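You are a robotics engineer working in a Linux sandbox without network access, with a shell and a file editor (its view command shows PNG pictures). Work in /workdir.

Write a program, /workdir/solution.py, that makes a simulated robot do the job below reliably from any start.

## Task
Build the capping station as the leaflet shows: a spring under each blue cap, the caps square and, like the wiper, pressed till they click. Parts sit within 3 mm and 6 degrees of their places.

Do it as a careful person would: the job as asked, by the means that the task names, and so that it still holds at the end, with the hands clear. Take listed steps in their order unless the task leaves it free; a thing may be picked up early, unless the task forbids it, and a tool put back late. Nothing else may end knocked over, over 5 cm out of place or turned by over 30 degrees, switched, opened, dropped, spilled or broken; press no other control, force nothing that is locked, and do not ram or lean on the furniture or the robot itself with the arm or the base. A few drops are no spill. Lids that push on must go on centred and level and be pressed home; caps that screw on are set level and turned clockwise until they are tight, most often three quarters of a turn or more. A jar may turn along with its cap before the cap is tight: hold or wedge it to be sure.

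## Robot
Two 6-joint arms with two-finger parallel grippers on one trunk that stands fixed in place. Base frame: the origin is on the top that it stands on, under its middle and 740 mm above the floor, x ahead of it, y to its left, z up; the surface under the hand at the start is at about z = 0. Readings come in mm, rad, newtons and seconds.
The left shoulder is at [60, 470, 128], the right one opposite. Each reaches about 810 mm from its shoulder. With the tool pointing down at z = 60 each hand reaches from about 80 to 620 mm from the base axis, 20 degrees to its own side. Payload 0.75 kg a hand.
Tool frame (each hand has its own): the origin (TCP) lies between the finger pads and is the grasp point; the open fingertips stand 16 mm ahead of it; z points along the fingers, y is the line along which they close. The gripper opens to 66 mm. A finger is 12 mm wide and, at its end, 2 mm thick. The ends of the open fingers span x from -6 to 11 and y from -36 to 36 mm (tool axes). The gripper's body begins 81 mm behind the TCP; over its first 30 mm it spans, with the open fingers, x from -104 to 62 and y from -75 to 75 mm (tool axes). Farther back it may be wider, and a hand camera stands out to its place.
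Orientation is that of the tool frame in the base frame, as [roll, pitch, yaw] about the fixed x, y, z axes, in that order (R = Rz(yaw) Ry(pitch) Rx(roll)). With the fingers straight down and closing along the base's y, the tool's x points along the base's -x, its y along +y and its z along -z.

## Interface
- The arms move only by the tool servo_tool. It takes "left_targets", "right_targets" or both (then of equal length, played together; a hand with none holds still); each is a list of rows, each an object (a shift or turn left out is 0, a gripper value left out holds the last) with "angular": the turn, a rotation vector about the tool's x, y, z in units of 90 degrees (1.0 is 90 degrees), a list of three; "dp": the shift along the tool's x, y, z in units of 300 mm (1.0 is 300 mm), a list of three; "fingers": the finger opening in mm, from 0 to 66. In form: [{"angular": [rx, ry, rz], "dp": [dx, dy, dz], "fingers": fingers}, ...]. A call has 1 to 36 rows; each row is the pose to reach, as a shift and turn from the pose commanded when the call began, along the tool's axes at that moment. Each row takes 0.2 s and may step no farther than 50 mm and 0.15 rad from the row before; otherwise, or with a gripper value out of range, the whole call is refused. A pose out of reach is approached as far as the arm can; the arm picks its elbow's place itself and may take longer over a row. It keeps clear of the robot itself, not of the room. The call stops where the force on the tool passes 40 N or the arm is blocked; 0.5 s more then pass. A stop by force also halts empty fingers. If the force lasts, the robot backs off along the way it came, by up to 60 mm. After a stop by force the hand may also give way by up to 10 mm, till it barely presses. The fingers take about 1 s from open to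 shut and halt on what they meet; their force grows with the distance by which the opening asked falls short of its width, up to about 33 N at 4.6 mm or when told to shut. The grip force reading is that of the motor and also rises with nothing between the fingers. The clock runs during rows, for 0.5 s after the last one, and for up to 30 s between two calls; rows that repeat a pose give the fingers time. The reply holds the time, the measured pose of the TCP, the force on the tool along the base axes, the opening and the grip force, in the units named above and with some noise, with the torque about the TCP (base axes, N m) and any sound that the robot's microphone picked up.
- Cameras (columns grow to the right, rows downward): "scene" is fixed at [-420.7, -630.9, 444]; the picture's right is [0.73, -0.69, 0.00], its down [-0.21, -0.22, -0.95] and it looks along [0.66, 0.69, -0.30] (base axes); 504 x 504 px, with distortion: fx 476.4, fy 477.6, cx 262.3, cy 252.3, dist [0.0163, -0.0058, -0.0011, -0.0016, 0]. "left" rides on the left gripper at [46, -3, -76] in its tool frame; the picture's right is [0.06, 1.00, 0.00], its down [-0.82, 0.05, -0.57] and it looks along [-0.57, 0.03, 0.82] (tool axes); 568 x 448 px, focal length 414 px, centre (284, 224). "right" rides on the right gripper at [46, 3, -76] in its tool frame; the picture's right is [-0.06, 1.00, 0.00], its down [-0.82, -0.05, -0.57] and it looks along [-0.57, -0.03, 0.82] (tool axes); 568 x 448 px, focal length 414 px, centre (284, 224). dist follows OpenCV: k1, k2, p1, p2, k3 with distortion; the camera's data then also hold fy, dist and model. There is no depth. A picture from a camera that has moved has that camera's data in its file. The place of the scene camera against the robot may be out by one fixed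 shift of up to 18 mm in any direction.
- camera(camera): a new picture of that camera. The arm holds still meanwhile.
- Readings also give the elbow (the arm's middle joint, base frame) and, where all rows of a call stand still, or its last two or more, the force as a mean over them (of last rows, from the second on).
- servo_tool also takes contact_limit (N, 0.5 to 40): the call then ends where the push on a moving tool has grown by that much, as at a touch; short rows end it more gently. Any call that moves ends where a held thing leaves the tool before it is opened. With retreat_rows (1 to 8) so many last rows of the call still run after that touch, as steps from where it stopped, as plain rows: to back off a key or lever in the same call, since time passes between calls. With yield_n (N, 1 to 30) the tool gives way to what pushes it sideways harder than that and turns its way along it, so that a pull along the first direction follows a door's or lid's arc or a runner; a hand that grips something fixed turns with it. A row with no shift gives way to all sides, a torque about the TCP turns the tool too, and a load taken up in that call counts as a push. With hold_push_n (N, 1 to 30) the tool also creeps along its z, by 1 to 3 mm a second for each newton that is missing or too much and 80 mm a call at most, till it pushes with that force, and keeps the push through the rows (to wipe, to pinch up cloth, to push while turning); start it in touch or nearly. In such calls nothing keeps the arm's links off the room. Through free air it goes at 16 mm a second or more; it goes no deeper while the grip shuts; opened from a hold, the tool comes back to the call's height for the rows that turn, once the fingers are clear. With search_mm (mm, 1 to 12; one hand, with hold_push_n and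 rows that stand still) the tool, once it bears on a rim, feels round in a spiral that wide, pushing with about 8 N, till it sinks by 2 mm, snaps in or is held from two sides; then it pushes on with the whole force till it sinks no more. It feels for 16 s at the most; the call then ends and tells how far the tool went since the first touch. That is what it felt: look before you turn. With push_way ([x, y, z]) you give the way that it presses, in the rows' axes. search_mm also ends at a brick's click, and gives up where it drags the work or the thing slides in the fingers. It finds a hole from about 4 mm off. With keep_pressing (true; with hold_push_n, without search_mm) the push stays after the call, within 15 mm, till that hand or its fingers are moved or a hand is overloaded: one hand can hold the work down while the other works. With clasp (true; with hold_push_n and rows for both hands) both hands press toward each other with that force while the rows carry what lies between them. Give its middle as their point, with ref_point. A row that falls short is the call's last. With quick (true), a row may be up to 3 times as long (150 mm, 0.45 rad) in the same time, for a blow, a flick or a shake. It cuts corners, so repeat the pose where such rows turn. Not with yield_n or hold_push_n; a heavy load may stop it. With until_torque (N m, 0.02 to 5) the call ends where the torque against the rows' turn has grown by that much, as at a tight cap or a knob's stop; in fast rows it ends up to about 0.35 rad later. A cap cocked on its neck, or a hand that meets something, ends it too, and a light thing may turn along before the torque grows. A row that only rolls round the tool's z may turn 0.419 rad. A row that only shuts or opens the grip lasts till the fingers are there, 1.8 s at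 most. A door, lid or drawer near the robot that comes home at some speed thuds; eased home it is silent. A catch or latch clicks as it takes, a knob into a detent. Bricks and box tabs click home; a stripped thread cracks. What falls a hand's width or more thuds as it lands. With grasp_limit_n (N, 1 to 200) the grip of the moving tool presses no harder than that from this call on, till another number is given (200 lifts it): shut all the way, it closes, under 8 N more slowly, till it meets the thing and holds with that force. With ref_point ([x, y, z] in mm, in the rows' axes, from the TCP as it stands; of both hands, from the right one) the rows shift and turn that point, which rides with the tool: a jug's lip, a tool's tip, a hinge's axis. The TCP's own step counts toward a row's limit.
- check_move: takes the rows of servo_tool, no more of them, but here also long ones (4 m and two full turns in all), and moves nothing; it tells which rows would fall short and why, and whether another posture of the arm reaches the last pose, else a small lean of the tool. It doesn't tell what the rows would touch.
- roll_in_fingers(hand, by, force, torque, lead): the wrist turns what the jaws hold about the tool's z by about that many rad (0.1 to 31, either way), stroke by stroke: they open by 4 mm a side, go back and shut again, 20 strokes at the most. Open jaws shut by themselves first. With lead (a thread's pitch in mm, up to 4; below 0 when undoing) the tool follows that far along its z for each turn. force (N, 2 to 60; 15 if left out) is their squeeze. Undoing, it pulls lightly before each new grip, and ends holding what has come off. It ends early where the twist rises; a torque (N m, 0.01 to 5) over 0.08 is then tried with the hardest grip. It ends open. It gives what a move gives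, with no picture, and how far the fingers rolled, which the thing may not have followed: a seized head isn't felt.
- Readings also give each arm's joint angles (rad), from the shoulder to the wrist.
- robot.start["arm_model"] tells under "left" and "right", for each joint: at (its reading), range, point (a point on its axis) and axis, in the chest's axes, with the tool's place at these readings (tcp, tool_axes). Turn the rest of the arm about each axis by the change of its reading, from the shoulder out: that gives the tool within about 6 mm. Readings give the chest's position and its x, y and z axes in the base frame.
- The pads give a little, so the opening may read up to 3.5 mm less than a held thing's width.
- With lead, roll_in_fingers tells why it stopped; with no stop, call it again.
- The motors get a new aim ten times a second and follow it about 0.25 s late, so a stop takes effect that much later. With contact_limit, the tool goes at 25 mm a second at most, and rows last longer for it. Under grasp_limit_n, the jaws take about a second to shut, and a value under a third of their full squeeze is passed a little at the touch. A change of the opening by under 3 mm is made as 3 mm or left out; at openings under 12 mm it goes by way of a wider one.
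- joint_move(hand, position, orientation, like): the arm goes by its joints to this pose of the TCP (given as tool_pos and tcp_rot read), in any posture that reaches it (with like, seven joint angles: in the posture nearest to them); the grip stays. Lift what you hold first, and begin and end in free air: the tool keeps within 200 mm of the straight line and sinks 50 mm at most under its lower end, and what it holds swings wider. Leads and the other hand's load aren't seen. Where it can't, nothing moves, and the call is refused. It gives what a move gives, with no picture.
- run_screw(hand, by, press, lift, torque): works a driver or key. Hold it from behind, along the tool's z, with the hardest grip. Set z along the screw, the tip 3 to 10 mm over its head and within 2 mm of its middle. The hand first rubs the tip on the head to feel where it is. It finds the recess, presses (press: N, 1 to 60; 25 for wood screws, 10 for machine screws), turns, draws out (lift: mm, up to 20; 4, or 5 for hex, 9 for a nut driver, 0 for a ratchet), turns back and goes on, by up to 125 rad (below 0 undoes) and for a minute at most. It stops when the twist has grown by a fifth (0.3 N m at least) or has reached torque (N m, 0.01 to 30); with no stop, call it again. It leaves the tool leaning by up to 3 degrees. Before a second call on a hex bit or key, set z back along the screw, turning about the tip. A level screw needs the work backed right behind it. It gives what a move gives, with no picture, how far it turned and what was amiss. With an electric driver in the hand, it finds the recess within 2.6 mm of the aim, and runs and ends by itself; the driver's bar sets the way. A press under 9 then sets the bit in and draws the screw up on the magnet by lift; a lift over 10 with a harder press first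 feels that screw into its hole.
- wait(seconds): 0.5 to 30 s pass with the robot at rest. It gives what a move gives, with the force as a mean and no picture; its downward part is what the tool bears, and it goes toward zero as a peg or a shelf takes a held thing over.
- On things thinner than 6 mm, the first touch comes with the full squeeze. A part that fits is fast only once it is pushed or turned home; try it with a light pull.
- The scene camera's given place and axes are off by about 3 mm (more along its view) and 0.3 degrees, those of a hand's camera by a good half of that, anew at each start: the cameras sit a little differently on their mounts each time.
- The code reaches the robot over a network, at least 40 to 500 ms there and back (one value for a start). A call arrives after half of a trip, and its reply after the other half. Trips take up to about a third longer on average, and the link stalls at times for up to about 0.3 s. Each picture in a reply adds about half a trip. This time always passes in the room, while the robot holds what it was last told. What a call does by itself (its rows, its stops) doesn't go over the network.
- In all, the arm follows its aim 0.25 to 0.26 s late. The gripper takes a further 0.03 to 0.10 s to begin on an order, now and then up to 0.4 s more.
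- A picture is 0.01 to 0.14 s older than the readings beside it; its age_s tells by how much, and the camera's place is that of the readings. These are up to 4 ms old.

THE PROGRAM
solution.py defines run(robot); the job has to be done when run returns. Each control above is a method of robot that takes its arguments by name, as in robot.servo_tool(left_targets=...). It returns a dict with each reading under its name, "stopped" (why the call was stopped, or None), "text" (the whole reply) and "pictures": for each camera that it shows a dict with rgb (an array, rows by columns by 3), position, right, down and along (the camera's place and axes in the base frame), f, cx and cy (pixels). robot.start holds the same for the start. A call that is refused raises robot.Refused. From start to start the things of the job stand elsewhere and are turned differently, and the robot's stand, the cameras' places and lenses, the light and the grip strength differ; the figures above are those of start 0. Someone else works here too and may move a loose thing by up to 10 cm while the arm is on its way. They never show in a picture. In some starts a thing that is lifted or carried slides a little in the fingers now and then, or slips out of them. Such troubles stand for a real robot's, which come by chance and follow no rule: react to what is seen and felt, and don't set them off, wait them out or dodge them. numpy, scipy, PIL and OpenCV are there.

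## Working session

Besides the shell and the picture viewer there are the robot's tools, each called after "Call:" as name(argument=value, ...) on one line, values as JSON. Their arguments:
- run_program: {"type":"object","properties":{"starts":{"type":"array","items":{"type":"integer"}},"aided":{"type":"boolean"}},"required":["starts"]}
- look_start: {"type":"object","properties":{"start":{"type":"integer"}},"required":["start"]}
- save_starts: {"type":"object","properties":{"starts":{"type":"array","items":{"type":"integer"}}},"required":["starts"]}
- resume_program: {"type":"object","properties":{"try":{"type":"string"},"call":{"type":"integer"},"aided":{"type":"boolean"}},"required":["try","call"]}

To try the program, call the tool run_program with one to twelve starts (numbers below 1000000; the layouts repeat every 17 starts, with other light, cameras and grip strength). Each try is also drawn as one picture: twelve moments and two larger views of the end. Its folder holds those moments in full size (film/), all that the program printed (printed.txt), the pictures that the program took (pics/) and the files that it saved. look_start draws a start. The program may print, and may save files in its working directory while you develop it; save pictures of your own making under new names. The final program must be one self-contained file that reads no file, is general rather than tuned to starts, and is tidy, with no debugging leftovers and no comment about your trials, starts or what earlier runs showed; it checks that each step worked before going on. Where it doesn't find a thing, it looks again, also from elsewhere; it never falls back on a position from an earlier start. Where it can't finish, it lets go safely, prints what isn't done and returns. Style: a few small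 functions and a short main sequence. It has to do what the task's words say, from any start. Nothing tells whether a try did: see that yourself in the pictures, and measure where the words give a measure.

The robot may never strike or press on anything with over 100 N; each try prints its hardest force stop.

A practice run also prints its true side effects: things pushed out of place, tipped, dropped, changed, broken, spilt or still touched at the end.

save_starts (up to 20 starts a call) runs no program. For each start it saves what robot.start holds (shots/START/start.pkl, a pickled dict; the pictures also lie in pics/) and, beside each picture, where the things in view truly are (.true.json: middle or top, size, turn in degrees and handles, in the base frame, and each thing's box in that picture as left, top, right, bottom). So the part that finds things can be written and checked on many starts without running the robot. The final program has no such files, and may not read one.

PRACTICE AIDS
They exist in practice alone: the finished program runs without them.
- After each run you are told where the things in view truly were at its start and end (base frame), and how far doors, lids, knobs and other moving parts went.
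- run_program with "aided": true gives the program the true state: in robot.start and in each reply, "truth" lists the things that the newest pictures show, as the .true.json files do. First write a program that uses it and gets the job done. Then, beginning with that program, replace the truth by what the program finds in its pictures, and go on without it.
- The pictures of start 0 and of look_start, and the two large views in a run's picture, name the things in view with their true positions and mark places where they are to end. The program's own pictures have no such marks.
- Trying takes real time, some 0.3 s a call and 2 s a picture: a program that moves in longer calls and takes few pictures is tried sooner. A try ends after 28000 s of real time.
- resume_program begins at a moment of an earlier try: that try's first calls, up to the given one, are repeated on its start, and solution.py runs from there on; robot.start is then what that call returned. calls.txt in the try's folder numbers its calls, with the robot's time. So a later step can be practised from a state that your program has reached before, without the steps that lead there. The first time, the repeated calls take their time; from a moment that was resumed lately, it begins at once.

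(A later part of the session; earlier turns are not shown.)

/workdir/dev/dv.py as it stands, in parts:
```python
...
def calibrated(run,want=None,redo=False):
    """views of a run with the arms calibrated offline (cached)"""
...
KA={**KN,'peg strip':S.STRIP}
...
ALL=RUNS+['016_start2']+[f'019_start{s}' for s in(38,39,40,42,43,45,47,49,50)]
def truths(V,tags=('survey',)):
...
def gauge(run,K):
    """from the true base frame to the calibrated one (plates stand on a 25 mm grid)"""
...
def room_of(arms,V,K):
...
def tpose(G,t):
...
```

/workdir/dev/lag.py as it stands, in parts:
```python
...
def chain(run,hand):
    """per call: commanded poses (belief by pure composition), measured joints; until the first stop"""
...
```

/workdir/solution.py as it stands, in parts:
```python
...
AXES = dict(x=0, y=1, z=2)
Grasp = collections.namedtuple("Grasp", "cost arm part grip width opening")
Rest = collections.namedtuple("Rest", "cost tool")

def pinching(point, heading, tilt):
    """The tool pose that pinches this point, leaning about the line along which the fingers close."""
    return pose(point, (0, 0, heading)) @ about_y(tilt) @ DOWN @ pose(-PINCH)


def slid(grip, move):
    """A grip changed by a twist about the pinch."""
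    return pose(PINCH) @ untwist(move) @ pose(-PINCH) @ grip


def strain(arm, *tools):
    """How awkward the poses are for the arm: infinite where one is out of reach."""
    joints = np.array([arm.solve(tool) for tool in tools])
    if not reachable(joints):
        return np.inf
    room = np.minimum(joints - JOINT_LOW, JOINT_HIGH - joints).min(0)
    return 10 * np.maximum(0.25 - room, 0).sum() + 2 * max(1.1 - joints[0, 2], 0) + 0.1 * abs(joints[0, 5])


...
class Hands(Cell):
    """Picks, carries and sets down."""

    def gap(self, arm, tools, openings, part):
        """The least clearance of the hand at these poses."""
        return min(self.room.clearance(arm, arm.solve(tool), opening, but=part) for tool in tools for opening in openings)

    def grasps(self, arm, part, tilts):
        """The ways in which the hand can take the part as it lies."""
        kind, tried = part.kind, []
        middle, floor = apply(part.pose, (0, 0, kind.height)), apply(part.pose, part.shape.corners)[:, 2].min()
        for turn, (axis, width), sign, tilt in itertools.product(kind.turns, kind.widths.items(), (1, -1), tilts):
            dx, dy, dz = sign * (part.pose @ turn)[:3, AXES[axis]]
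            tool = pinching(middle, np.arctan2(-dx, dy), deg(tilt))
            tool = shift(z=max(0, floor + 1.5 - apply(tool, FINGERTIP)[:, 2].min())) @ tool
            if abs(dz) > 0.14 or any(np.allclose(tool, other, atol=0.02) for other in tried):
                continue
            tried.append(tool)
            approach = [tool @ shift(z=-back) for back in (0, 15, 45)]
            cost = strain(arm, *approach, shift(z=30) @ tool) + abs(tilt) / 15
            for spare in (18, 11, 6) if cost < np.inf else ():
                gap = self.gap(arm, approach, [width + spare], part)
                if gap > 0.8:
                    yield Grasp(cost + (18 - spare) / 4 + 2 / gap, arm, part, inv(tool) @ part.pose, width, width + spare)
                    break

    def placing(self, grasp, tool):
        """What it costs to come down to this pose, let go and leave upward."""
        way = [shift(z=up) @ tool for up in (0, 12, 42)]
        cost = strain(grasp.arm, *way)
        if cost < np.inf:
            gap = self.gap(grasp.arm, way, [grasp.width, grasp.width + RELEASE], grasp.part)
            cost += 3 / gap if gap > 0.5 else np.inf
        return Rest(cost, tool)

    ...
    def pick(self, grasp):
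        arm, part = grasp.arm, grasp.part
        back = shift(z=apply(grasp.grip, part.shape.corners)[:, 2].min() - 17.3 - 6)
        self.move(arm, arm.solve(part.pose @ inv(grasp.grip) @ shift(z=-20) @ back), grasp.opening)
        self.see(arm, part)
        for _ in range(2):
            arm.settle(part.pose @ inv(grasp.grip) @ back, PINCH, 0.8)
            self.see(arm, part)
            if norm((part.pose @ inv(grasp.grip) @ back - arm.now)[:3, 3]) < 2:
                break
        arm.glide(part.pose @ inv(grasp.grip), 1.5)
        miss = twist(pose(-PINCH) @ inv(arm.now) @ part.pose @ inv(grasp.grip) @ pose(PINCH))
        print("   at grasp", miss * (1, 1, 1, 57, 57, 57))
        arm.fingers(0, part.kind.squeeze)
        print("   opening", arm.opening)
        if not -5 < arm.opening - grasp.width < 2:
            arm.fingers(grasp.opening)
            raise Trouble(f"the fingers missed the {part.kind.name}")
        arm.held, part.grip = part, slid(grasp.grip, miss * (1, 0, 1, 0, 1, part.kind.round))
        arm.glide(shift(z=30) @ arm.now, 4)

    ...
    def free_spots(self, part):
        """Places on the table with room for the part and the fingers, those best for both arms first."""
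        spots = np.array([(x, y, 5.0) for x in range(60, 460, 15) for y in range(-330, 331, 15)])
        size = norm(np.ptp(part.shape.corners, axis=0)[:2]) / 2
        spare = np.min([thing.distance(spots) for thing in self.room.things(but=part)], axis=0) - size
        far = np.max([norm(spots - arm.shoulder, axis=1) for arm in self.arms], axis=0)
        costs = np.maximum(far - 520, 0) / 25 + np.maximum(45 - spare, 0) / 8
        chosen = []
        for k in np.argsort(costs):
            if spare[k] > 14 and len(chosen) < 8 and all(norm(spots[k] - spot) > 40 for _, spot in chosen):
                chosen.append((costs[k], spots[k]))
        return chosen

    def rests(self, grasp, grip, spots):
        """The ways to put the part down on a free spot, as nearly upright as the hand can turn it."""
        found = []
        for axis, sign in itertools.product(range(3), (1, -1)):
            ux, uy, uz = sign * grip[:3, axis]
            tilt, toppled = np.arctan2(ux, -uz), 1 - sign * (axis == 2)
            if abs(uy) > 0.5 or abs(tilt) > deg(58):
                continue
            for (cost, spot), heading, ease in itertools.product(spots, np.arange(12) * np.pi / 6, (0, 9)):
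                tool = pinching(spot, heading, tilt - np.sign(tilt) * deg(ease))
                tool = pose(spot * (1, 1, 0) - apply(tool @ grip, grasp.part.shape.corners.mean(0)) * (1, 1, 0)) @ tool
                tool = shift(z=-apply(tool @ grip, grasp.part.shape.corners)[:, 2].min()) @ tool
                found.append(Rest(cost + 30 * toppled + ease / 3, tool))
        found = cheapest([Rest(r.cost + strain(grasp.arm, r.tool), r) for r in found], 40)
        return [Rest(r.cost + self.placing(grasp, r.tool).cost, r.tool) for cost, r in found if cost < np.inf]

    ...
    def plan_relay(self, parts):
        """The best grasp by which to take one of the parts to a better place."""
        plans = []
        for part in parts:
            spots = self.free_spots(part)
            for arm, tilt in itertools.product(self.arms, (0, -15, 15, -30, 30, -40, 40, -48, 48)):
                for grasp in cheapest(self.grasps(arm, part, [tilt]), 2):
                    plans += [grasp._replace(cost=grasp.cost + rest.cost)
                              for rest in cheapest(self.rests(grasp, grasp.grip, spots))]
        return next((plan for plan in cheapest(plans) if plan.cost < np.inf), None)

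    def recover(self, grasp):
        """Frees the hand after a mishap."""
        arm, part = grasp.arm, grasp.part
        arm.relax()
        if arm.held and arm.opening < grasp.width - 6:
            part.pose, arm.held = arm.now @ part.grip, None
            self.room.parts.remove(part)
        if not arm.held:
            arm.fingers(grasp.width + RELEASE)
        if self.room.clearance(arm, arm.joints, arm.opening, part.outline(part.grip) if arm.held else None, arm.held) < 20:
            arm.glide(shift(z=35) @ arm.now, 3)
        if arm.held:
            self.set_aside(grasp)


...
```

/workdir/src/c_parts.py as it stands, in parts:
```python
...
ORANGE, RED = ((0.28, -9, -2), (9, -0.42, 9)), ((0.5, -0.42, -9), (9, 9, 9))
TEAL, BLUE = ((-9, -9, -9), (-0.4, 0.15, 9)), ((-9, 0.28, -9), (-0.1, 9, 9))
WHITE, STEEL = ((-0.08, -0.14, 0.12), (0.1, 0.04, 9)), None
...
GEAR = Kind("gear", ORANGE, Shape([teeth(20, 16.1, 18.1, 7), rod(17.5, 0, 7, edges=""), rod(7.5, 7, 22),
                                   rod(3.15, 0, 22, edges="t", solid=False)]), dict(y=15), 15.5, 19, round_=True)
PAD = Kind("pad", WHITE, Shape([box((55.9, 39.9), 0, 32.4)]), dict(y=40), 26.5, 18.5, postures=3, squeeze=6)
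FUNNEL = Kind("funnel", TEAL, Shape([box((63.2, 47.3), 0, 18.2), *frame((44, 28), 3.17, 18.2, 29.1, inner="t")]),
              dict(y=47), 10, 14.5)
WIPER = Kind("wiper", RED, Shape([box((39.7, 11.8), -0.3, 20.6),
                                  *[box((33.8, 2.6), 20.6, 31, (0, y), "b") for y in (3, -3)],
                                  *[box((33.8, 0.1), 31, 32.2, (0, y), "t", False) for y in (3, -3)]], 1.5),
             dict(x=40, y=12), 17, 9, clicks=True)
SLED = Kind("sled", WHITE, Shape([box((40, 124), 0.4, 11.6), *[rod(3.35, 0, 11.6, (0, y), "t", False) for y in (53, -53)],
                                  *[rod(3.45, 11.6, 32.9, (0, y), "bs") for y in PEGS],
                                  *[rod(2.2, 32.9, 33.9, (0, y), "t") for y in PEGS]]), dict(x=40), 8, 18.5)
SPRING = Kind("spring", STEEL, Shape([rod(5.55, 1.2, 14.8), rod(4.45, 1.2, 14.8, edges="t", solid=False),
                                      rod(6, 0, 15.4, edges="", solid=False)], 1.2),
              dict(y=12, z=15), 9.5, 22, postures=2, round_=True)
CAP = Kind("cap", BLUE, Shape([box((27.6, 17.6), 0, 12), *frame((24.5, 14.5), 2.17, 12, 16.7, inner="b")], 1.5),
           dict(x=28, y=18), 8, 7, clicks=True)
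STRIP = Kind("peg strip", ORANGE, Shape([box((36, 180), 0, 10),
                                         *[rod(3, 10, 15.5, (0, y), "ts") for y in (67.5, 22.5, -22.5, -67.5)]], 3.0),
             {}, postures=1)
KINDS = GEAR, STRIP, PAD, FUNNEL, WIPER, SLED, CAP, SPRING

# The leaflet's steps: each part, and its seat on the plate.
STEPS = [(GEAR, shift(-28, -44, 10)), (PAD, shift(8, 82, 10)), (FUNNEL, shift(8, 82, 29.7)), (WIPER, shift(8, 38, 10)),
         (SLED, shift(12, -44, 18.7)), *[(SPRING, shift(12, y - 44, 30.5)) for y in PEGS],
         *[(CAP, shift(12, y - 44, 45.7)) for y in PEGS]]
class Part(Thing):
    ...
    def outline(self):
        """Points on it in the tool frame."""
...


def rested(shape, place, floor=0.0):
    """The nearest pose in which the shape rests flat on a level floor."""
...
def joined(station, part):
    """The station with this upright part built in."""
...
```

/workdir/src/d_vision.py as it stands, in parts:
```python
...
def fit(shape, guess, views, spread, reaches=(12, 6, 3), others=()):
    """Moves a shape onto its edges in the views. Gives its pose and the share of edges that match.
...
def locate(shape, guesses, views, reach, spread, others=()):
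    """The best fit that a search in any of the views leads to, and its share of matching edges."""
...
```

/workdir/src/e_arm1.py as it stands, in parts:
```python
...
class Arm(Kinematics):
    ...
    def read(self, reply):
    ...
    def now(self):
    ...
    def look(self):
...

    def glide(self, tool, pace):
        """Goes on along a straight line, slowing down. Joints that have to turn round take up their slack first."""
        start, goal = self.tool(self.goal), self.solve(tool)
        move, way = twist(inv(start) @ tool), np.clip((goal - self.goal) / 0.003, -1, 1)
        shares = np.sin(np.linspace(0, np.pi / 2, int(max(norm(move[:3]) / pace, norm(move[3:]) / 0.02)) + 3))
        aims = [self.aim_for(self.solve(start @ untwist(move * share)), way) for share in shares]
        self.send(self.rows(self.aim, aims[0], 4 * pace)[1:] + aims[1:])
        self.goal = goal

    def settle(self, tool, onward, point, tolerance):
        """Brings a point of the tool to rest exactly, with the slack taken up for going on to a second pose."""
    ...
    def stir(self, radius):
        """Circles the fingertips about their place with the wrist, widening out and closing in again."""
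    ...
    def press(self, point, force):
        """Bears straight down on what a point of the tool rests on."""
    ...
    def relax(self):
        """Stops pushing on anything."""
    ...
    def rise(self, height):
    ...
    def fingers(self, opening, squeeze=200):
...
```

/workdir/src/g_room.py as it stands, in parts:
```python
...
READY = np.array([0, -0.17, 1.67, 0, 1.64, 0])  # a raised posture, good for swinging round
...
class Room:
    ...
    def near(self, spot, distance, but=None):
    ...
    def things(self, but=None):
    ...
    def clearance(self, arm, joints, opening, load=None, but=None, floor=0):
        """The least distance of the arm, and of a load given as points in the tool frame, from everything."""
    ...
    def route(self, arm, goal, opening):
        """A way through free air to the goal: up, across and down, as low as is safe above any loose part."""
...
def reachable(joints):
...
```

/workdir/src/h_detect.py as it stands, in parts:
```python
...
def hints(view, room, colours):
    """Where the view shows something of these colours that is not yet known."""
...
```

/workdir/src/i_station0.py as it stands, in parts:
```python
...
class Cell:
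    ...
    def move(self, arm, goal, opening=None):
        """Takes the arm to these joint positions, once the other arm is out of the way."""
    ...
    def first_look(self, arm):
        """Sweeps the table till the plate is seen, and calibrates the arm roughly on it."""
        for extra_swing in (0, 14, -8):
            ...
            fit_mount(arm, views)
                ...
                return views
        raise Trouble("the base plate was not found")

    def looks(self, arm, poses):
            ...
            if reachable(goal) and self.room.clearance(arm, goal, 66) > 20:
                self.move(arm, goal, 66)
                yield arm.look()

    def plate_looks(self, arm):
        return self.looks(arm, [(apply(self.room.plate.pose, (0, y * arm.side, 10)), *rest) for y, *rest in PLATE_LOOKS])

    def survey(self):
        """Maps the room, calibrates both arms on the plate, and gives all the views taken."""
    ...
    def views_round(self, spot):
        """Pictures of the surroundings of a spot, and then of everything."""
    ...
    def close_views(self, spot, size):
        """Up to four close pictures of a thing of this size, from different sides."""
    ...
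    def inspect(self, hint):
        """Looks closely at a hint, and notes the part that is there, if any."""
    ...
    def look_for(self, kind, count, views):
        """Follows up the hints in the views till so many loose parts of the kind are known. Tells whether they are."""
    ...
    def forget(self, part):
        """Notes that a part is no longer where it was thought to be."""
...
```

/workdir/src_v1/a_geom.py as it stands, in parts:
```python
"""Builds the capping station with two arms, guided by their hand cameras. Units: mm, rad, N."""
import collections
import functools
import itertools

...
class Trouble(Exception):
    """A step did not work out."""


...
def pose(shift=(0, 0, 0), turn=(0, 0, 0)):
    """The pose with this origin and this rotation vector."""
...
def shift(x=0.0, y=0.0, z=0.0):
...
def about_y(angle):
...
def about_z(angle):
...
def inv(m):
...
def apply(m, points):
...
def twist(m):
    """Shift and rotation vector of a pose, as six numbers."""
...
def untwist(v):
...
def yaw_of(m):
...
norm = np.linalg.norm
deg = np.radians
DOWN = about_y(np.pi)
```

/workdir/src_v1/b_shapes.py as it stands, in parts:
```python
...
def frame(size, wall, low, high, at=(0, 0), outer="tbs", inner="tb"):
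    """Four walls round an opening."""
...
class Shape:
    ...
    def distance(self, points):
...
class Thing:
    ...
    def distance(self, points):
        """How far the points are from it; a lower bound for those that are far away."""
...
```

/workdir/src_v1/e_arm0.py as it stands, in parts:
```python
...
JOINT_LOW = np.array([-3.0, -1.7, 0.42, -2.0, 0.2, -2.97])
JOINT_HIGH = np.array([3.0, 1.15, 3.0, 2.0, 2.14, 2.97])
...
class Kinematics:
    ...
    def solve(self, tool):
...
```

```bash
cd /workdir && python - <<'E'
s=open('src/a_geom.py').read()
s=s.replace('''    """A step did not work out."""
''','''    """A step did not work out, but may at another try."""


class Stuck(Exception):
    """The job cannot go on."""
''').replace("import collections\n","import collections\nimport contextlib\n")
open('src/a_geom.py','w').write(s)
s=open('src/e_arm1.py').read()
s=s.replace("def glide(self, tool, pace):","def glide(self, tool, pace, **options):").replace("[1:] + aims[1:])","[1:] + aims[1:], **options)")
open('src/e_arm1.py','w').write(s)
s=open('src/i_station0.py').read()
s=s.replace('''                self.move(arm, goal, 66)
                yield arm.look()

    def plate_looks''','''                try:
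                    self.move(arm, goal, 66)
                except Trouble:
                    continue
                yield arm.look()

    def plate_looks''')
s=s.replace('raise Trouble("the base plate was not found")','raise Stuck("the base plate was not found")')
open('src/i_station0.py','w').write(s)
s=open('src/c_parts.py').read()
s=s.replace("KINDS = GEAR, STRIP, PAD, FUNNEL, WIPER, SLED, CAP, SPRING\n","KINDS = GEAR, STRIP, PAD, FUNNEL, WIPER, SLED, CAP, SPRING\nCOLOURS = ORANGE, WHITE, TEAL, RED, BLUE, STEEL\n")
open('src/c_parts.py','w').write(s)
E
cat > src/j_handling.py <<'E'


# ---------------------------------------------------------------- taking parts and putting them down

PINCH = np.array([3.3, 0, 12.0])  # where the fingers bear on a part, in the tool frame
FINGERTIP = np.array([(8.5, 0, 17.3), (-2, 0, 17.3), (11, 0, 5), (-6, 0, 5)])
RELEASE = 7                       # by how much the fingers open to let go
CARRY = 45                        # the height at which a load clears all loose parts
AXES = dict(x=0, y=1, z=2)
Grasp = collections.namedtuple("Grasp", "cost arm part grip width opening")
Rest = collections.namedtuple("Rest", "cost tool")


def pinching(point, heading, tilt):
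    """The tool pose that pinches this point, leaning about the line along which the fingers close."""
    return pose(point, (0, 0, heading)) @ about_y(tilt) @ DOWN @ pose(-PINCH)


def above(tool, height):
    """The tool pose, raised if need be till the fingertips are at this height."""
    return shift(z=max(0, height - apply(tool, FINGERTIP)[:, 2].min())) @ tool


def at_pinch(move):
    """The twist about the pinch that makes a move in the tool frame."""
    return twist(pose(-PINCH) @ move @ pose(PINCH))


def slid(grip, move):
    """A grip changed by a twist about the pinch."""
    return pose(PINCH) @ untwist(move) @ pose(-PINCH) @ grip


def strain(arm, *tools):
    """How awkward the poses are for the arm: infinite where one is out of reach."""
    joints = np.array([arm.solve(tool) for tool in tools])
    if not reachable(joints):
        return np.inf
    room = np.minimum(joints - JOINT_LOW, JOINT_HIGH - joints).min(0)
    return 10 * np.maximum(0.25 - room, 0).sum() + 2 * max(1.1 - joints[0, 2], 0) + 0.1 * abs(joints[0, 5])


def cheapest(options, count=1):
    return sorted((option for option in options if option.cost < np.inf), key=lambda option: option.cost)[:count]


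class Hands(Cell):
    """Picks, carries and sets down."""

    def __init__(self, robot):
        super().__init__(robot)
        self.strays = []  # spots beside parts that have been inspected once
        self.taken = []   # tool poses of the grasps tried so far, so that one that fails is not chosen for ever

    def gap(self, arm, tools, openings, part):
        """The least clearance of the hand at these poses."""
        return min(self.room.clearance(arm, arm.solve(tool), opening, but=part) for tool in tools for opening in openings)

    def grasps(self, arm, part, tilts):
        """The ways in which the hand can take the part as it lies."""
        kind, tried = part.kind, []
        middle, floor = apply(part.pose, (0, 0, kind.height)), apply(part.pose, part.shape.corners)[:, 2].min()
        for turn, (axis, width), sign, tilt in itertools.product(kind.turns, kind.widths.items(), (1, -1), tilts):
            dx, dy, dz = sign * (part.pose @ turn)[:3, AXES[axis]]
            tool = above(pinching(middle, np.arctan2(-dx, dy), deg(tilt)), floor + 1.5)
            if abs(dz) > 0.14 or any(abs(tool - other).max() < 0.02 for other in tried):
                continue
            tried.append(tool)
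            approach = [tool @ shift(z=-back) for back in (0, 15, 45)]
            repeats = sum((abs(twist(inv(tool) @ other)) < (5, 5, 5, 0.2, 0.2, 0.3)).all() for other in self.taken)
            cost = strain(arm, *approach, shift(z=CARRY) @ tool) + abs(tilt) / 15 + 1.5 * repeats
            for spare in (18, 11, 6) if cost < np.inf else ():
                gap = self.gap(arm, approach, [width + spare], part)
                if gap > 0.8:
                    yield Grasp(cost + (18 - spare) / 4 + 2 / gap, arm, part, inv(tool) @ part.pose, width, width + spare)
                    break

    def placing(self, grasp, tool):
        """What it costs to come down to this pose, let go and leave upward."""
        way = [shift(z=up) @ tool for up in (1.5, 12, CARRY)]
        cost = strain(grasp.arm, *way)
        if cost < np.inf:
            gap = self.gap(grasp.arm, way, [grasp.width, grasp.width + RELEASE], grasp.part)
            cost += 3 / gap if gap > 0.5 else np.inf
        return Rest(cost, tool)

    def see(self, arm, part):
        """Looks at a part that should lie under the hand, notes its pose, and makes sure of its surroundings."""
        view, up = arm.look(), abs(part.pose[2, :3])
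        found, match = locate(part.shape, [part.pose], [view], 25, np.r_[3 - 2.3 * up, 0.005 + 0.1 * up],
                              self.room.near(part.middle, 100, but=part))
        print("    see", part.kind.name, round(match, 2), twist(inv(part.pose) @ found) * (1, 1, 1, 57, 57, 57))
        if match > 0.5:
            part.pose = found
        strays = [hint for hint in hints(view, self.room, COLOURS) if part.distance(hint.spot)[0] < 30 + hint.size / 2
                  and all(norm(hint.spot - spot) > 12 for spot in self.strays)]
        if match <= 0.5 or strays:
            print("    strays", strays)
            self.forget(part)
            for hint in strays:
                self.strays.append(hint.spot)
                self.inspect(hint)
            raise Trouble(f"the {part.kind.name} or something beside it has moved")

    def pick(self, grasp):
        arm, part = grasp.arm, grasp.part
        back = shift(z=apply(grasp.grip, part.shape.corners)[:, 2].min() - FINGERTIP[0, 2] - 6)
        tool = part.pose @ inv(grasp.grip)
        self.taken.append(tool)
        self.move(arm, arm.solve(tool @ shift(z=-20) @ back), grasp.opening)
        for attempt in range(3):
            self.see(arm, part)
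            tool = part.pose @ inv(grasp.grip)
            if attempt and norm((tool @ back - arm.now)[:3, 3]) < 2.2:
                break
            arm.settle(tool @ back, tool, PINCH, 1.0)
        arm.glide(tool, 1.8, contact_limit=15)
        miss = at_pinch(inv(arm.now) @ tool)
        arm.held, part.grip = grasp, slid(grasp.grip, miss * (1, 0, 1, 0, 1, part.kind.round))
        arm.fingers(0, part.kind.squeeze)
        print("    at grasp", miss * (1, 1, 1, 57, 57, 57), "opening", arm.opening)
        if not -7 < arm.opening - grasp.width < 2:
            self.let_go(arm)
            self.forget(part)
            raise Trouble(f"the fingers missed the {part.kind.name}")
        arm.rise(CARRY)

    def regard(self, view):
        """Notes how the held part sits in the fingers. Tells whether that is about as it was."""
        part = view.arm.held.part
        spread = np.r_[0.8 + 0.4 * abs(part.grip[2, :3]), 0.02 + 0.03 * abs(part.grip[1, :3])]
        fits = [fit(part.shape, view.tool @ slid(part.grip, (0, 0, drop, 0, swing, 0)), [view], spread, (8, 4, 3))
                for drop in (0, 3.5, 7) for swing in (0, -0.2, 0.2)]
        found, match = max(fits, key=lambda f: f[1] + 0.15 * (f is fits[0]))
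        change = at_pinch(inv(view.tool) @ found @ inv(part.grip))
        print("    in hand", round(match, 2), change * (1, 1, 1, 57, 57, 57), np.array([f[1] for f in fits]), view.opening)
        part.pose, part.grip = found, inv(view.tool) @ found
        return norm(change[:3]) < 2.5 and norm(change[3:]) < 0.07

    def hover(self, arm, options, height):
        """Takes the held part over the cheapest of the places that suit its grip. Gives the view there, and the place."""
        for _ in range(3):
            for rest in cheapest(options(arm.held, arm.held.part.grip)):
                self.move(arm, arm.solve(shift(z=height) @ rest.tool))
                view = arm.look()
                if self.regard(view):
                    return view, rest.tool
        raise Trouble(f"the {arm.held.part.kind.name} cannot be put down as it is held")

    def let_go(self, arm):
        grasp = arm.held
        arm.relax()
        grasp.part.pose, arm.held = arm.now @ grasp.part.grip, None
        arm.fingers(min(max(grasp.width, arm.opening) + RELEASE, 66))
        arm.rise(42)

    def free_spots(self, part):
        """Places on the table with room for the part and the fingers, those best for both arms first."""
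        spots = np.array([(x, y, 5.0) for x in range(60, 460, 15) for y in range(-330, 331, 15)])
        spare = np.min([thing.distance(spots) for thing in self.room.things(but=part)], axis=0) - norm(part.shape.size) / 2
        far = np.max([norm(spots - arm.shoulder, axis=1) for arm in self.arms], axis=0)
        costs = np.maximum(far - 520, 0) / 25 + np.maximum(45 - spare, 0) / 8
        chosen = []
        for k in np.argsort(costs):
            if spare[k] > 12 and len(chosen) < 8 and all(norm(spots[k] - spot) > 40 for _, spot in chosen):
                chosen.append((costs[k], spots[k]))
        return chosen

    def rests(self, grasp, grip, spots):
        """The ways to put the part down on a free spot, as nearly upright as the hand can turn it."""
        found, shape = [], grasp.part.shape
        for axis, sign in itertools.product(range(3), (1, -1)):
            ux, uy, uz = sign * grip[:3, axis]
            upright = axis == 2 and (sign > 0 or len(grasp.part.kind.postures) < 4)
            tilt, toppled = np.arctan2(ux, -uz), 0 if upright else 1 + (axis == 2)
            if abs(uy) > 0.5 or abs(tilt) > deg(58):
                continue
            for (cost, spot), heading, ease in itertools.product(spots, np.arange(12) * np.pi / 6, (0, 9)):
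                tool = pinching(spot, heading, tilt - np.sign(tilt) * deg(ease))
                tool = pose((spot - apply(tool @ grip, shape.middle)) * (1, 1, 0)) @ tool
                tool = above(shift(z=-apply(tool @ grip, shape.corners)[:, 2].min()) @ tool, 0.5)
                drop = apply(tool @ grip, shape.corners)[:, 2].min()
                found.append(Rest(cost + 30 * toppled + ease / 3 + drop + strain(grasp.arm, tool), tool))
        return [Rest(rest.cost + self.placing(grasp, rest.tool).cost, rest.tool) for rest in cheapest(found, 40)]

    def put_down(self, arm, tool):
        """Lowers the held part to this pose, or till it touches, and lets go."""
        with contextlib.suppress(Trouble):
            arm.glide(shift(z=-1) @ tool, 2, contact_limit=8)
        self.let_go(arm)

    def set_aside(self, arm):
        """Puts the held part down where it is easier to take, and has it looked at afresh."""
        part = arm.held.part
        _, tool = self.hover(arm, functools.partial(self.rests, spots=self.free_spots(part)), CARRY)
        self.put_down(arm, tool)
        self.forget(part)

    def plan_relay(self, parts):
        """The best grasp by which to take one of the parts to a better place."""
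        plans = []
        for part in parts:
            spots = self.free_spots(part)
            for arm, tilt in itertools.product(self.arms, (0, -15, 15, -30, 30, -40, 40, -48, 48)):
                for grasp in cheapest(self.grasps(arm, part, [tilt]), 2):
                    plans += [grasp._replace(cost=grasp.cost + rest.cost)
                              for rest in cheapest(self.rests(grasp, grasp.grip, spots))]
        return next(iter(cheapest(plans)), None)

    def recover(self, arm):
        """Frees the hand after a mishap."""
        part = arm.held and arm.held.part
        arm.relax()
        if part:
            arm.fingers(0, part.kind.squeeze)
            if arm.opening < 4:
                part.pose, arm.held = arm.now @ part.grip, None
                self.forget(part)
        if self.room.clearance(arm, arm.joints, arm.opening, arm.held and part.outline(), part) < 20:
            arm.rise(35)
        if arm.held:
            self.set_aside(arm)

    def withdraw(self, arm):
        """Lets go of anything that the hand holds, and raises the arm clear."""
        with contextlib.suppress(Trouble):
            self.recover(arm)
        with contextlib.suppress(Trouble):
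            if arm.held:
                self.put_down(arm, shift(z=-apply(arm.now, arm.held.part.outline())[:, 2].min()) @ arm.now)
            self.move(arm, READY, 66)
E
cat > src/k_build.py <<'E'


# ---------------------------------------------------------------- building the station

class Builder(Hands):
    """Fits the parts to the station."""

    def __init__(self, robot):
        super().__init__(robot)
        self.to_do = list(STEPS)

    def needed(self, kind):
        return sum(step[0] is kind for step in self.to_do)

    def get_ready(self):
        views = self.survey()
        for kind in KINDS:
            self.look_for(kind, self.needed(kind) or 1, views)
        return True

    def find_missing(self):
        for kind in KINDS:
            if not self.look_for(kind, self.needed(kind), self.views_round(self.lost_at)):
                raise Stuck(f"a {kind.name} was not found")

    def seatings(self, grasp, grip, seat):
        """The ways in which the part, held so, can go on its seat."""
        return [self.placing(grasp, self.room.plate.pose @ seat @ turn @ inv(grip)) for turn in grasp.part.kind.turns]

    def plan_seating(self, parts, seat):
        """The best grasp that takes one of the parts straight to the seat."""
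        for tilts in ((0,), (-15, 15)):
            for plan in cheapest(grasp._replace(cost=grasp.cost + rest.cost)
                                 for part in parts if part.pose[2, 2] > 0.9 for arm in self.arms
                                 for grasp in cheapest(self.grasps(arm, part, tilts), 4)
                                 for rest in self.seatings(grasp, grasp.grip, seat)):
                return plan
        return None

    def seat_in(self, view, part, seat):
        """The pose that the held part is to take, as this view shows the station."""
        station = self.room.plate
        found, match = fit(station.shape, station.pose, [view], (0.6, 0.6, 0.5, 0.002, 0.002, 0.003), (5, 3), [part])
        print("    station", round(match, 2), twist(inv(station.pose) @ found) * (1, 1, 1, 57, 57, 57))
        goal = (found if match > 0.4 else station.pose) @ seat
        turn = yaw_of(inv(goal) @ part.pose)
        return goal @ about_z(turn if part.kind.round else np.pi * round(turn / np.pi))

    def lower(self, arm, tool, depth):
        """Lowers the held part onto its seat, stirring where it catches. Gives how far the tool stays above its pose."""
        point = arm.held.part.grip[:3, 3]

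        def height():
            return apply(arm.now - tool, point)[2]

        arm.settle(shift(z=depth + 2.5) @ tool, tool, point, 0.55)
        for target in (*np.arange(depth - 3.5, 0, -4.5), -3):
            arm.glide(shift(z=target) @ tool, 1.2)
            print("    down", round(target, 1), apply(inv(tool @ arm.held.part.grip) @ arm.now, point), arm.push, arm.clicked)
            for radius in (2.5, 4.5):
                if height() > max(target + 2.5, 2.2) and not arm.clicked:
                    arm.stir(radius)
                    print("    stir", radius, apply(inv(tool @ arm.held.part.grip) @ arm.now, point), arm.push, arm.clicked)
            if arm.clicked or height() > target + 3 and arm.push > 3.5:
                break
        return height()

    def press_home(self, arm):
        """Presses the held part straight down, harder and harder, till it clicks; if it won't, with a new grip."""
        grasp = arm.held
        for force in (10, 14, 18, 23, 30) * 3:
            if arm.clicked:
                return
            with contextlib.suppress(Trouble):
                arm.press(grasp.part.grip[:3, 3], force)
            print("    press", force, arm.now[:3, 3], arm.push, arm.clicked)
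            if force == 30 and not arm.clicked:
                arm.relax()
                arm.fingers(grasp.width + 3)
                arm.fingers(0)
        print(f"The {grasp.part.kind.name} was pressed down, but no click was heard.")

    def insert(self, arm, seat):
        """Takes the held part to its seat, puts it in and lets go. Gives its intended pose."""
        part, kind = arm.held.part, arm.held.part.kind
        for _ in range(4):
            view, _ = self.hover(arm, functools.partial(self.seatings, seat=seat), kind.depth + 18)
            goal, height, arm.clicked = self.seat_in(view, part, seat), np.inf, False
            with contextlib.suppress(Trouble):
                height = self.lower(arm, goal @ inv(part.grip), kind.depth)
            if arm.opening < 4:
                raise Trouble(f"the {kind.name} slipped out")
            if kind.clicks and (arm.clicked or height < 3.5):
                self.press_home(arm)
            elif height > 2.5:
                arm.glide(shift(z=kind.depth + 18) @ goal @ inv(part.grip), 2.5)
                continue
            self.let_go(arm)
            return goal
        raise Trouble(f"the {kind.name} would not go on its seat")

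    def seated(self, arm, part):
        """Looks, from several sides if need be, whether the part sits at its pose."""
        arm.fingers(66)
        for view in itertools.chain([arm.look()], self.close_views(part.middle, part.shape.size.max())):
            found, match = fit(part.shape, part.pose, [view], (0.9, 0.9, 2, 0.04, 0.04, 0.1), (10, 6, 3), [self.room.plate])
            off = twist(inv(part.pose) @ found)
            print("    check", round(match, 2), off * (1, 1, 1, 57, 57, 57))
            if match > 0.55 and (abs(off) < (2, 2, 2.8, 0.08, 0.08, 1 if part.kind.round else 0.08)).all():
                return True
        return False

    def in_the_way(self):
        """The loose parts that stand on the bare plate."""
        return [part for part in self.room.parts if len(self.to_do) == len(STEPS) and part.kind is not GEAR
                and apply(part.pose, part.shape.corners)[:, 2].min() > 3]

    def advance(self):
        """Takes the next part to its seat, or else a part to a better place. Tells whether one is now built in."""
        self.find_missing()
        kind, seat = self.to_do[0]
        parts = [part for part in self.room.parts if part.kind is kind]
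        direct = None if self.in_the_way() else self.plan_seating(parts, seat)
        grasp = direct or self.plan_relay(self.in_the_way()) or self.plan_relay(parts)
        if not grasp:
            raise Stuck(f"there is no way to take the {kind.name}")
        arm, part = grasp.arm, grasp.part
        print("    plan", part.kind.name, bool(direct), arm.hand, part.pose[:3, 3], grasp.width, grasp.opening, round(grasp.cost, 1), round(np.degrees(np.arccos(-(part.pose @ inv(grasp.grip))[2, 2].clip(-1, 1)))))
        self.pick(grasp)
        if not direct:
            self.set_aside(arm)
            return False
        part.pose = self.insert(arm, seat)
        if not (self.seated(arm, part) or kind.clicks):
            self.forget(part)
            raise Trouble(f"the {kind.name} does not sit in its place")
        self.room.parts.remove(part)
        self.room.plate = joined(self.room.plate, part)
        self.to_do.pop(0)
        return True

    def persist(self, step):
        """Repeats a step till it tells of success, and frees the hands after each mishap."""
        mishap = None
        for _ in range(14):
            try:
                for arm in self.arms if mishap else ():
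                    self.recover(arm)
                mishap = None
                if step():
                    return
            except Trouble as trouble:
                print("Trying again:", trouble)
                mishap = trouble
        raise Stuck(mishap or "too many tries")


def run(robot):
    builder = Builder(robot)
    try:
        builder.persist(builder.get_ready)
        while builder.to_do:
            builder.persist(builder.advance)
        print("The capping station is built.")
    except Stuck as reason:
        print(f"Not finished: {reason}. Still to be fitted:", ", ".join(kind.name for kind, _ in builder.to_do))
    for arm in builder.arms:
        builder.withdraw(arm)
E
cat > tmp/t37.py <<'E'
# offline planning and routing check from truth, all layouts
import sys,time; sys.path.insert(0,'/workdir/dev')
from dv import *
def cell(run):
    arms,V,K=calibrated(run); G=gauge(run,K); c=Builder.__new__(Builder); c.arms=list(arms.values()); c.room=room_of(arms,V,K); c.taken=[]; c.to_do=list(STEPS)
    c.room.parts=[Part(KA[t['name']],tpose(G,t)) for t in truths(V) if 'leaf' not in t['name']]
    for p in c.room.parts: p.pose=rested(p.shape,p.pose,max(0,round(apply(p.pose,p.shape.corners)[:,2].min()))*(p.pose[2,2]>.9))
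    for a in c.arms: a.joints=READY; a.held=None; a.opening=66
    return c
def go(c,arm,tool,opening):
    t0=time.time()
    try: n=len(c.room.route(arm,arm.solve(tool),opening))
    except Trouble as e: n='FAIL'
    arm.joints=arm.solve(tool); arm.opening=opening
    return f' route {n} {time.time()-t0:.0f}s' if n=='FAIL' or time.time()-t0>4 else ''
if __name__=='__main__':
 for run in ALL[int(sys.argv[1])::2]:
  c=cell(run); print(run,flush=True); n=0
  while c.to_do and n<20:
        n+=1; kind,seat=c.to_do[0]; t0=time.time(); parts=[p for p in c.room.parts if p.kind is kind]
        d=None if c.in_the_way() else c.plan_seating(parts,seat); g=d or c.plan_relay(c.in_the_way()) or c.plan_relay(parts)
        if not g: print('  NO PLAN',kind.name,[p.pose[:3,3] for p in parts]); c.to_do.pop(0); continue
        arm,part=g.arm,g.part; tool=part.pose@inv(g.grip); s=f'  {part.kind.name} {bool(d)} {arm.hand} {part.pose[:3,3].round()} w{g.width} o{g.opening} c{g.cost:.1f} tilt{np.degrees(np.arccos(-tool[2,2].clip(-1,1))):.0f} {time.time()-t0:.0f}s'
        r=go(c,arm,tool@shift(z=apply(g.grip,part.shape.corners)[:,2].min()-43.3),g.opening); arm.joints=arm.solve(shift(z=45)@tool); arm.held=g; part.grip=g.grip; arm.opening=g.width
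        rest=cheapest(c.seatings(g,g.grip,seat) if d else c.rests(g,g.grip,c.free_spots(part)))[0]
        r+=go(c,arm,shift(z=kind.depth+18 if d else 45)@rest.tool,g.width); arm.held=None; arm.joints=arm.solve(shift(z=42)@rest.tool); arm.opening=66
        if not d or g.cost>5 or r: print(s+r,flush=True)
        part.pose=rest.tool@g.grip
        if d: c.room.parts.remove(part); c.room.plate=joined(c.room.plate,part); c.to_do.pop(0)
        else: part.pose=rested(part.shape,part.pose); print('      ->',part.pose[:3,3].round(),part.pose[2,:3].round(1))
E
export OMP_NUM_THREADS=1 OPENBLAS_NUM_THREADS=1; time (timeout 570 python tmp/t37.py 0 > tmp/o0.txt 2>&1 &  timeout 570 python tmp/t37.py 1 > tmp/o1.txt 2>&1; wait); cat tmp/o0.txt tmp/o1.txt | cut -c1-200 | sed 's/  */ /g'
```

```text
010_start17
011_start20
011_start27
 spring False right [ 402. -262. 6.] w12 o30 c32.7 tilt0 1s
 -> [135. -7. 6.] [-1. -0. 0.]
 spring False right [135. -7. 6.] w12 o30 c32.4 tilt0 4s
 -> [135. -7. 6.] [-1. -0. 0.]
 spring False right [135. -7. 6.] w12 o30 c32.4 tilt0 4s
 -> [135. -7. 6.] [-1. -0. 0.]
 spring False right [135. -7. 6.] w12 o30 c32.4 tilt0 4s
 -> [135. -7. 6.] [-1. -0. 0.]
 spring False right [135. -7. 6.] w12 o30 c32.4 tilt0 4s
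 -> [135. -7. 6.] [-1. -0. 0.]
 spring False right [135. -7. 6.] w12 o30 c32.4 tilt0 4s
 -> [135. -7. 6.] [-1. -0. 0.]
 spring False right [135. -7. 6.] w12 o30 c32.4 tilt0 4s
 -> [135. -7. 6.] [-1. -0. 0.]
 spring False right [135. -7. 6.] w12 o30 c32.4 tilt0 4s
 -> [135. -7. 6.] [-1. -0. 0.]
 spring False right [135. -7. 6.] w12 o30 c32.4 tilt0 4s
 -> [135. -7. 6.] [-1. -0. 0.]
 spring False right [135. -7. 6.] w12 o30 c32.4 tilt0 4s
 -> [135. -7. 6.] [-1. -0. 0.]
 spring False right [135. -7. 6.] w12 o30 c32.4 tilt0 4s
 -> [135. -7. 6.] [-1. -0. 0.]
 spring False right [135. -7. 6.] w12 o30 c32.4 tilt0 4s
 -> [135. -7. 6.] [-1. -0. 0.]
011_start31
 spring False right [307. -54. 10.] w12 o30 c1.1 tilt0 10s
 -> [150. 0. 0.] [0. 0. 1.]
 spring False right [ 437. -227. 6.] w15 o33 c33.5 tilt0 2s
 -> [142. -15. 6.] [-1. 0. 0.]
 spring False left [142. -15. 6.] w15 o33 c32.4 tilt0 5s
 -> [142. -15. 6.] [-1. 0. 0.]
 spring False left [142. -15. 6.] w15 o33 c32.4 tilt0 4s
 -> [142. -15. 6.] [-1. 0. 0.]
 spring False left [142. -15. 6.] w15 o33 c32.4 tilt0 4s
 -> [142. -15. 6.] [-1. 0. 0.]
 spring False left [142. -15. 6.] w15 o33 c32.4 tilt0 4s
 -> [142. -15. 6.] [-1. 0. 0.]
 spring False left [142. -15. 6.] w15 o33 c32.4 tilt0 4s
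 -> [142. -15. 6.] [-1. 0. 0.]
 spring False left [142. -15. 6.] w15 o33 c32.4 tilt0 4s
 -> [142. -15. 6.] [-1. 0. 0.]
 spring False left [142. -15. 6.] w15 o33 c32.4 tilt0 4s
 -> [142. -15. 6.] [-1. 0. 0.]
 spring False left [142. -15. 6.] w15 o33 c32.4 tilt0 4s
 -> [142. -15. 6.] [-1. 0. 0.]
 spring False left [142. -15. 6.] w15 o33 c32.4 tilt0 4s
 -> [142. -15. 6.] [-1. 0. 0.]
 spring False left [142. -15. 6.] w15 o33 c32.4 tilt0 4s
 -> [142. -15. 6.] [-1. 0. 0.]
019_start38
 cap False right [ 47. -72. 0.] w18 o36 c3.6 tilt15 2s
 -> [120. -30. 0.] [0. 0. 1.]
019_start40
 spring False right [ 221. -139. 6.] w12 o30 c1.2 tilt0 8s
 -> [135. -30. 0.] [0. 0. 1.]
 spring False right [204. -2. 6.] w15 o33 c32.5 tilt0 3s
 -> [158. -15. 6.] [-1. 0. 0.]
 spring False right [158. -15. 6.] w15 o33 c32.4 tilt0 4s
 -> [158. -15. 6.] [-1. 0. 0.]
 spring False right [158. -15. 6.] w15 o33 c32.4 tilt0 4s
 -> [158. -15. 6.] [-1. 0. 0.]
 spring False right [158. -15. 6.] w15 o33 c32.4 tilt0 4s
 -> [158. -15. 6.] [-1. 0. 0.]
 spring False right [158. -15. 6.] w15 o33 c32.4 tilt0 4s
 -> [158. -15. 6.] [-1. 0. 0.]
 spring False right [158. -15. 6.] w15 o33 c32.4 tilt0 4s
 -> [158. -15. 6.] [-1. 0. 0.]
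 spring False right [158. -15. 6.] w15 o33 c32.4 tilt0 4s
 -> [158. -15. 6.] [-1. 0. 0.]
 spring False right [158. -15. 6.] w15 o33 c32.4 tilt0 4s
 -> [158. -15. 6.] [-1. 0. 0.]
 spring False right [158. -15. 6.] w15 o33 c32.4 tilt0 4s
 -> [158. -15. 6.] [-1. 0. 0.]
 spring False right [158. -15. 6.] w15 o33 c32.4 tilt0 4s
 -> [158. -15. 6.] [-1. 0. 0.]
 spring False right [158. -15. 6.] w15 o33 c32.4 tilt0 4s
 -> [158. -15. 6.] [-1. 0. 0.]
019_start43
019_start47
019_start50
 spring False right [277. -46. 6.] w12 o30 c2.4 tilt0 9s
 -> [135. 0. 0.] [0. 0. 1.]
011_start18
 spring False left [339. 53. 6.] w12 o30 c1.8 tilt0 9s
 -> [150. -30. 0.] [0. 0. 1.]
011_start24
 NO PLAN spring [array([214.82, 10.61, 0. ])]
011_start29
016_start2
 spring False left [309. 33. 10.] w12 o30 c1.1 tilt0 9s
 -> [150. 0. 0.] [ 0. -0. 1.]
019_start39
 spring False left [213. 91. 10.] w12 o30 c4.1 tilt0 10s
 -> [285. 0. 0.] [ 0. -0. 1.]
019_start42
 cap False right [ 87. -332. 0.] w18 o36 c1.7 tilt0 2s
 -> [135. 15. 0.] [ 0. -0. 1.]
019_start45
 spring False right [287. -42. 10.] w12 o30 c1.0 tilt0 9s
 -> [150. 0. 0.] [0. 0. 1.]
019_start49
 spring True right [439. -21. 0.] w12 o30 c7.0 tilt0 0s
real	4m46.424s
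user	7m21.181s
sys	0m0.943s
```

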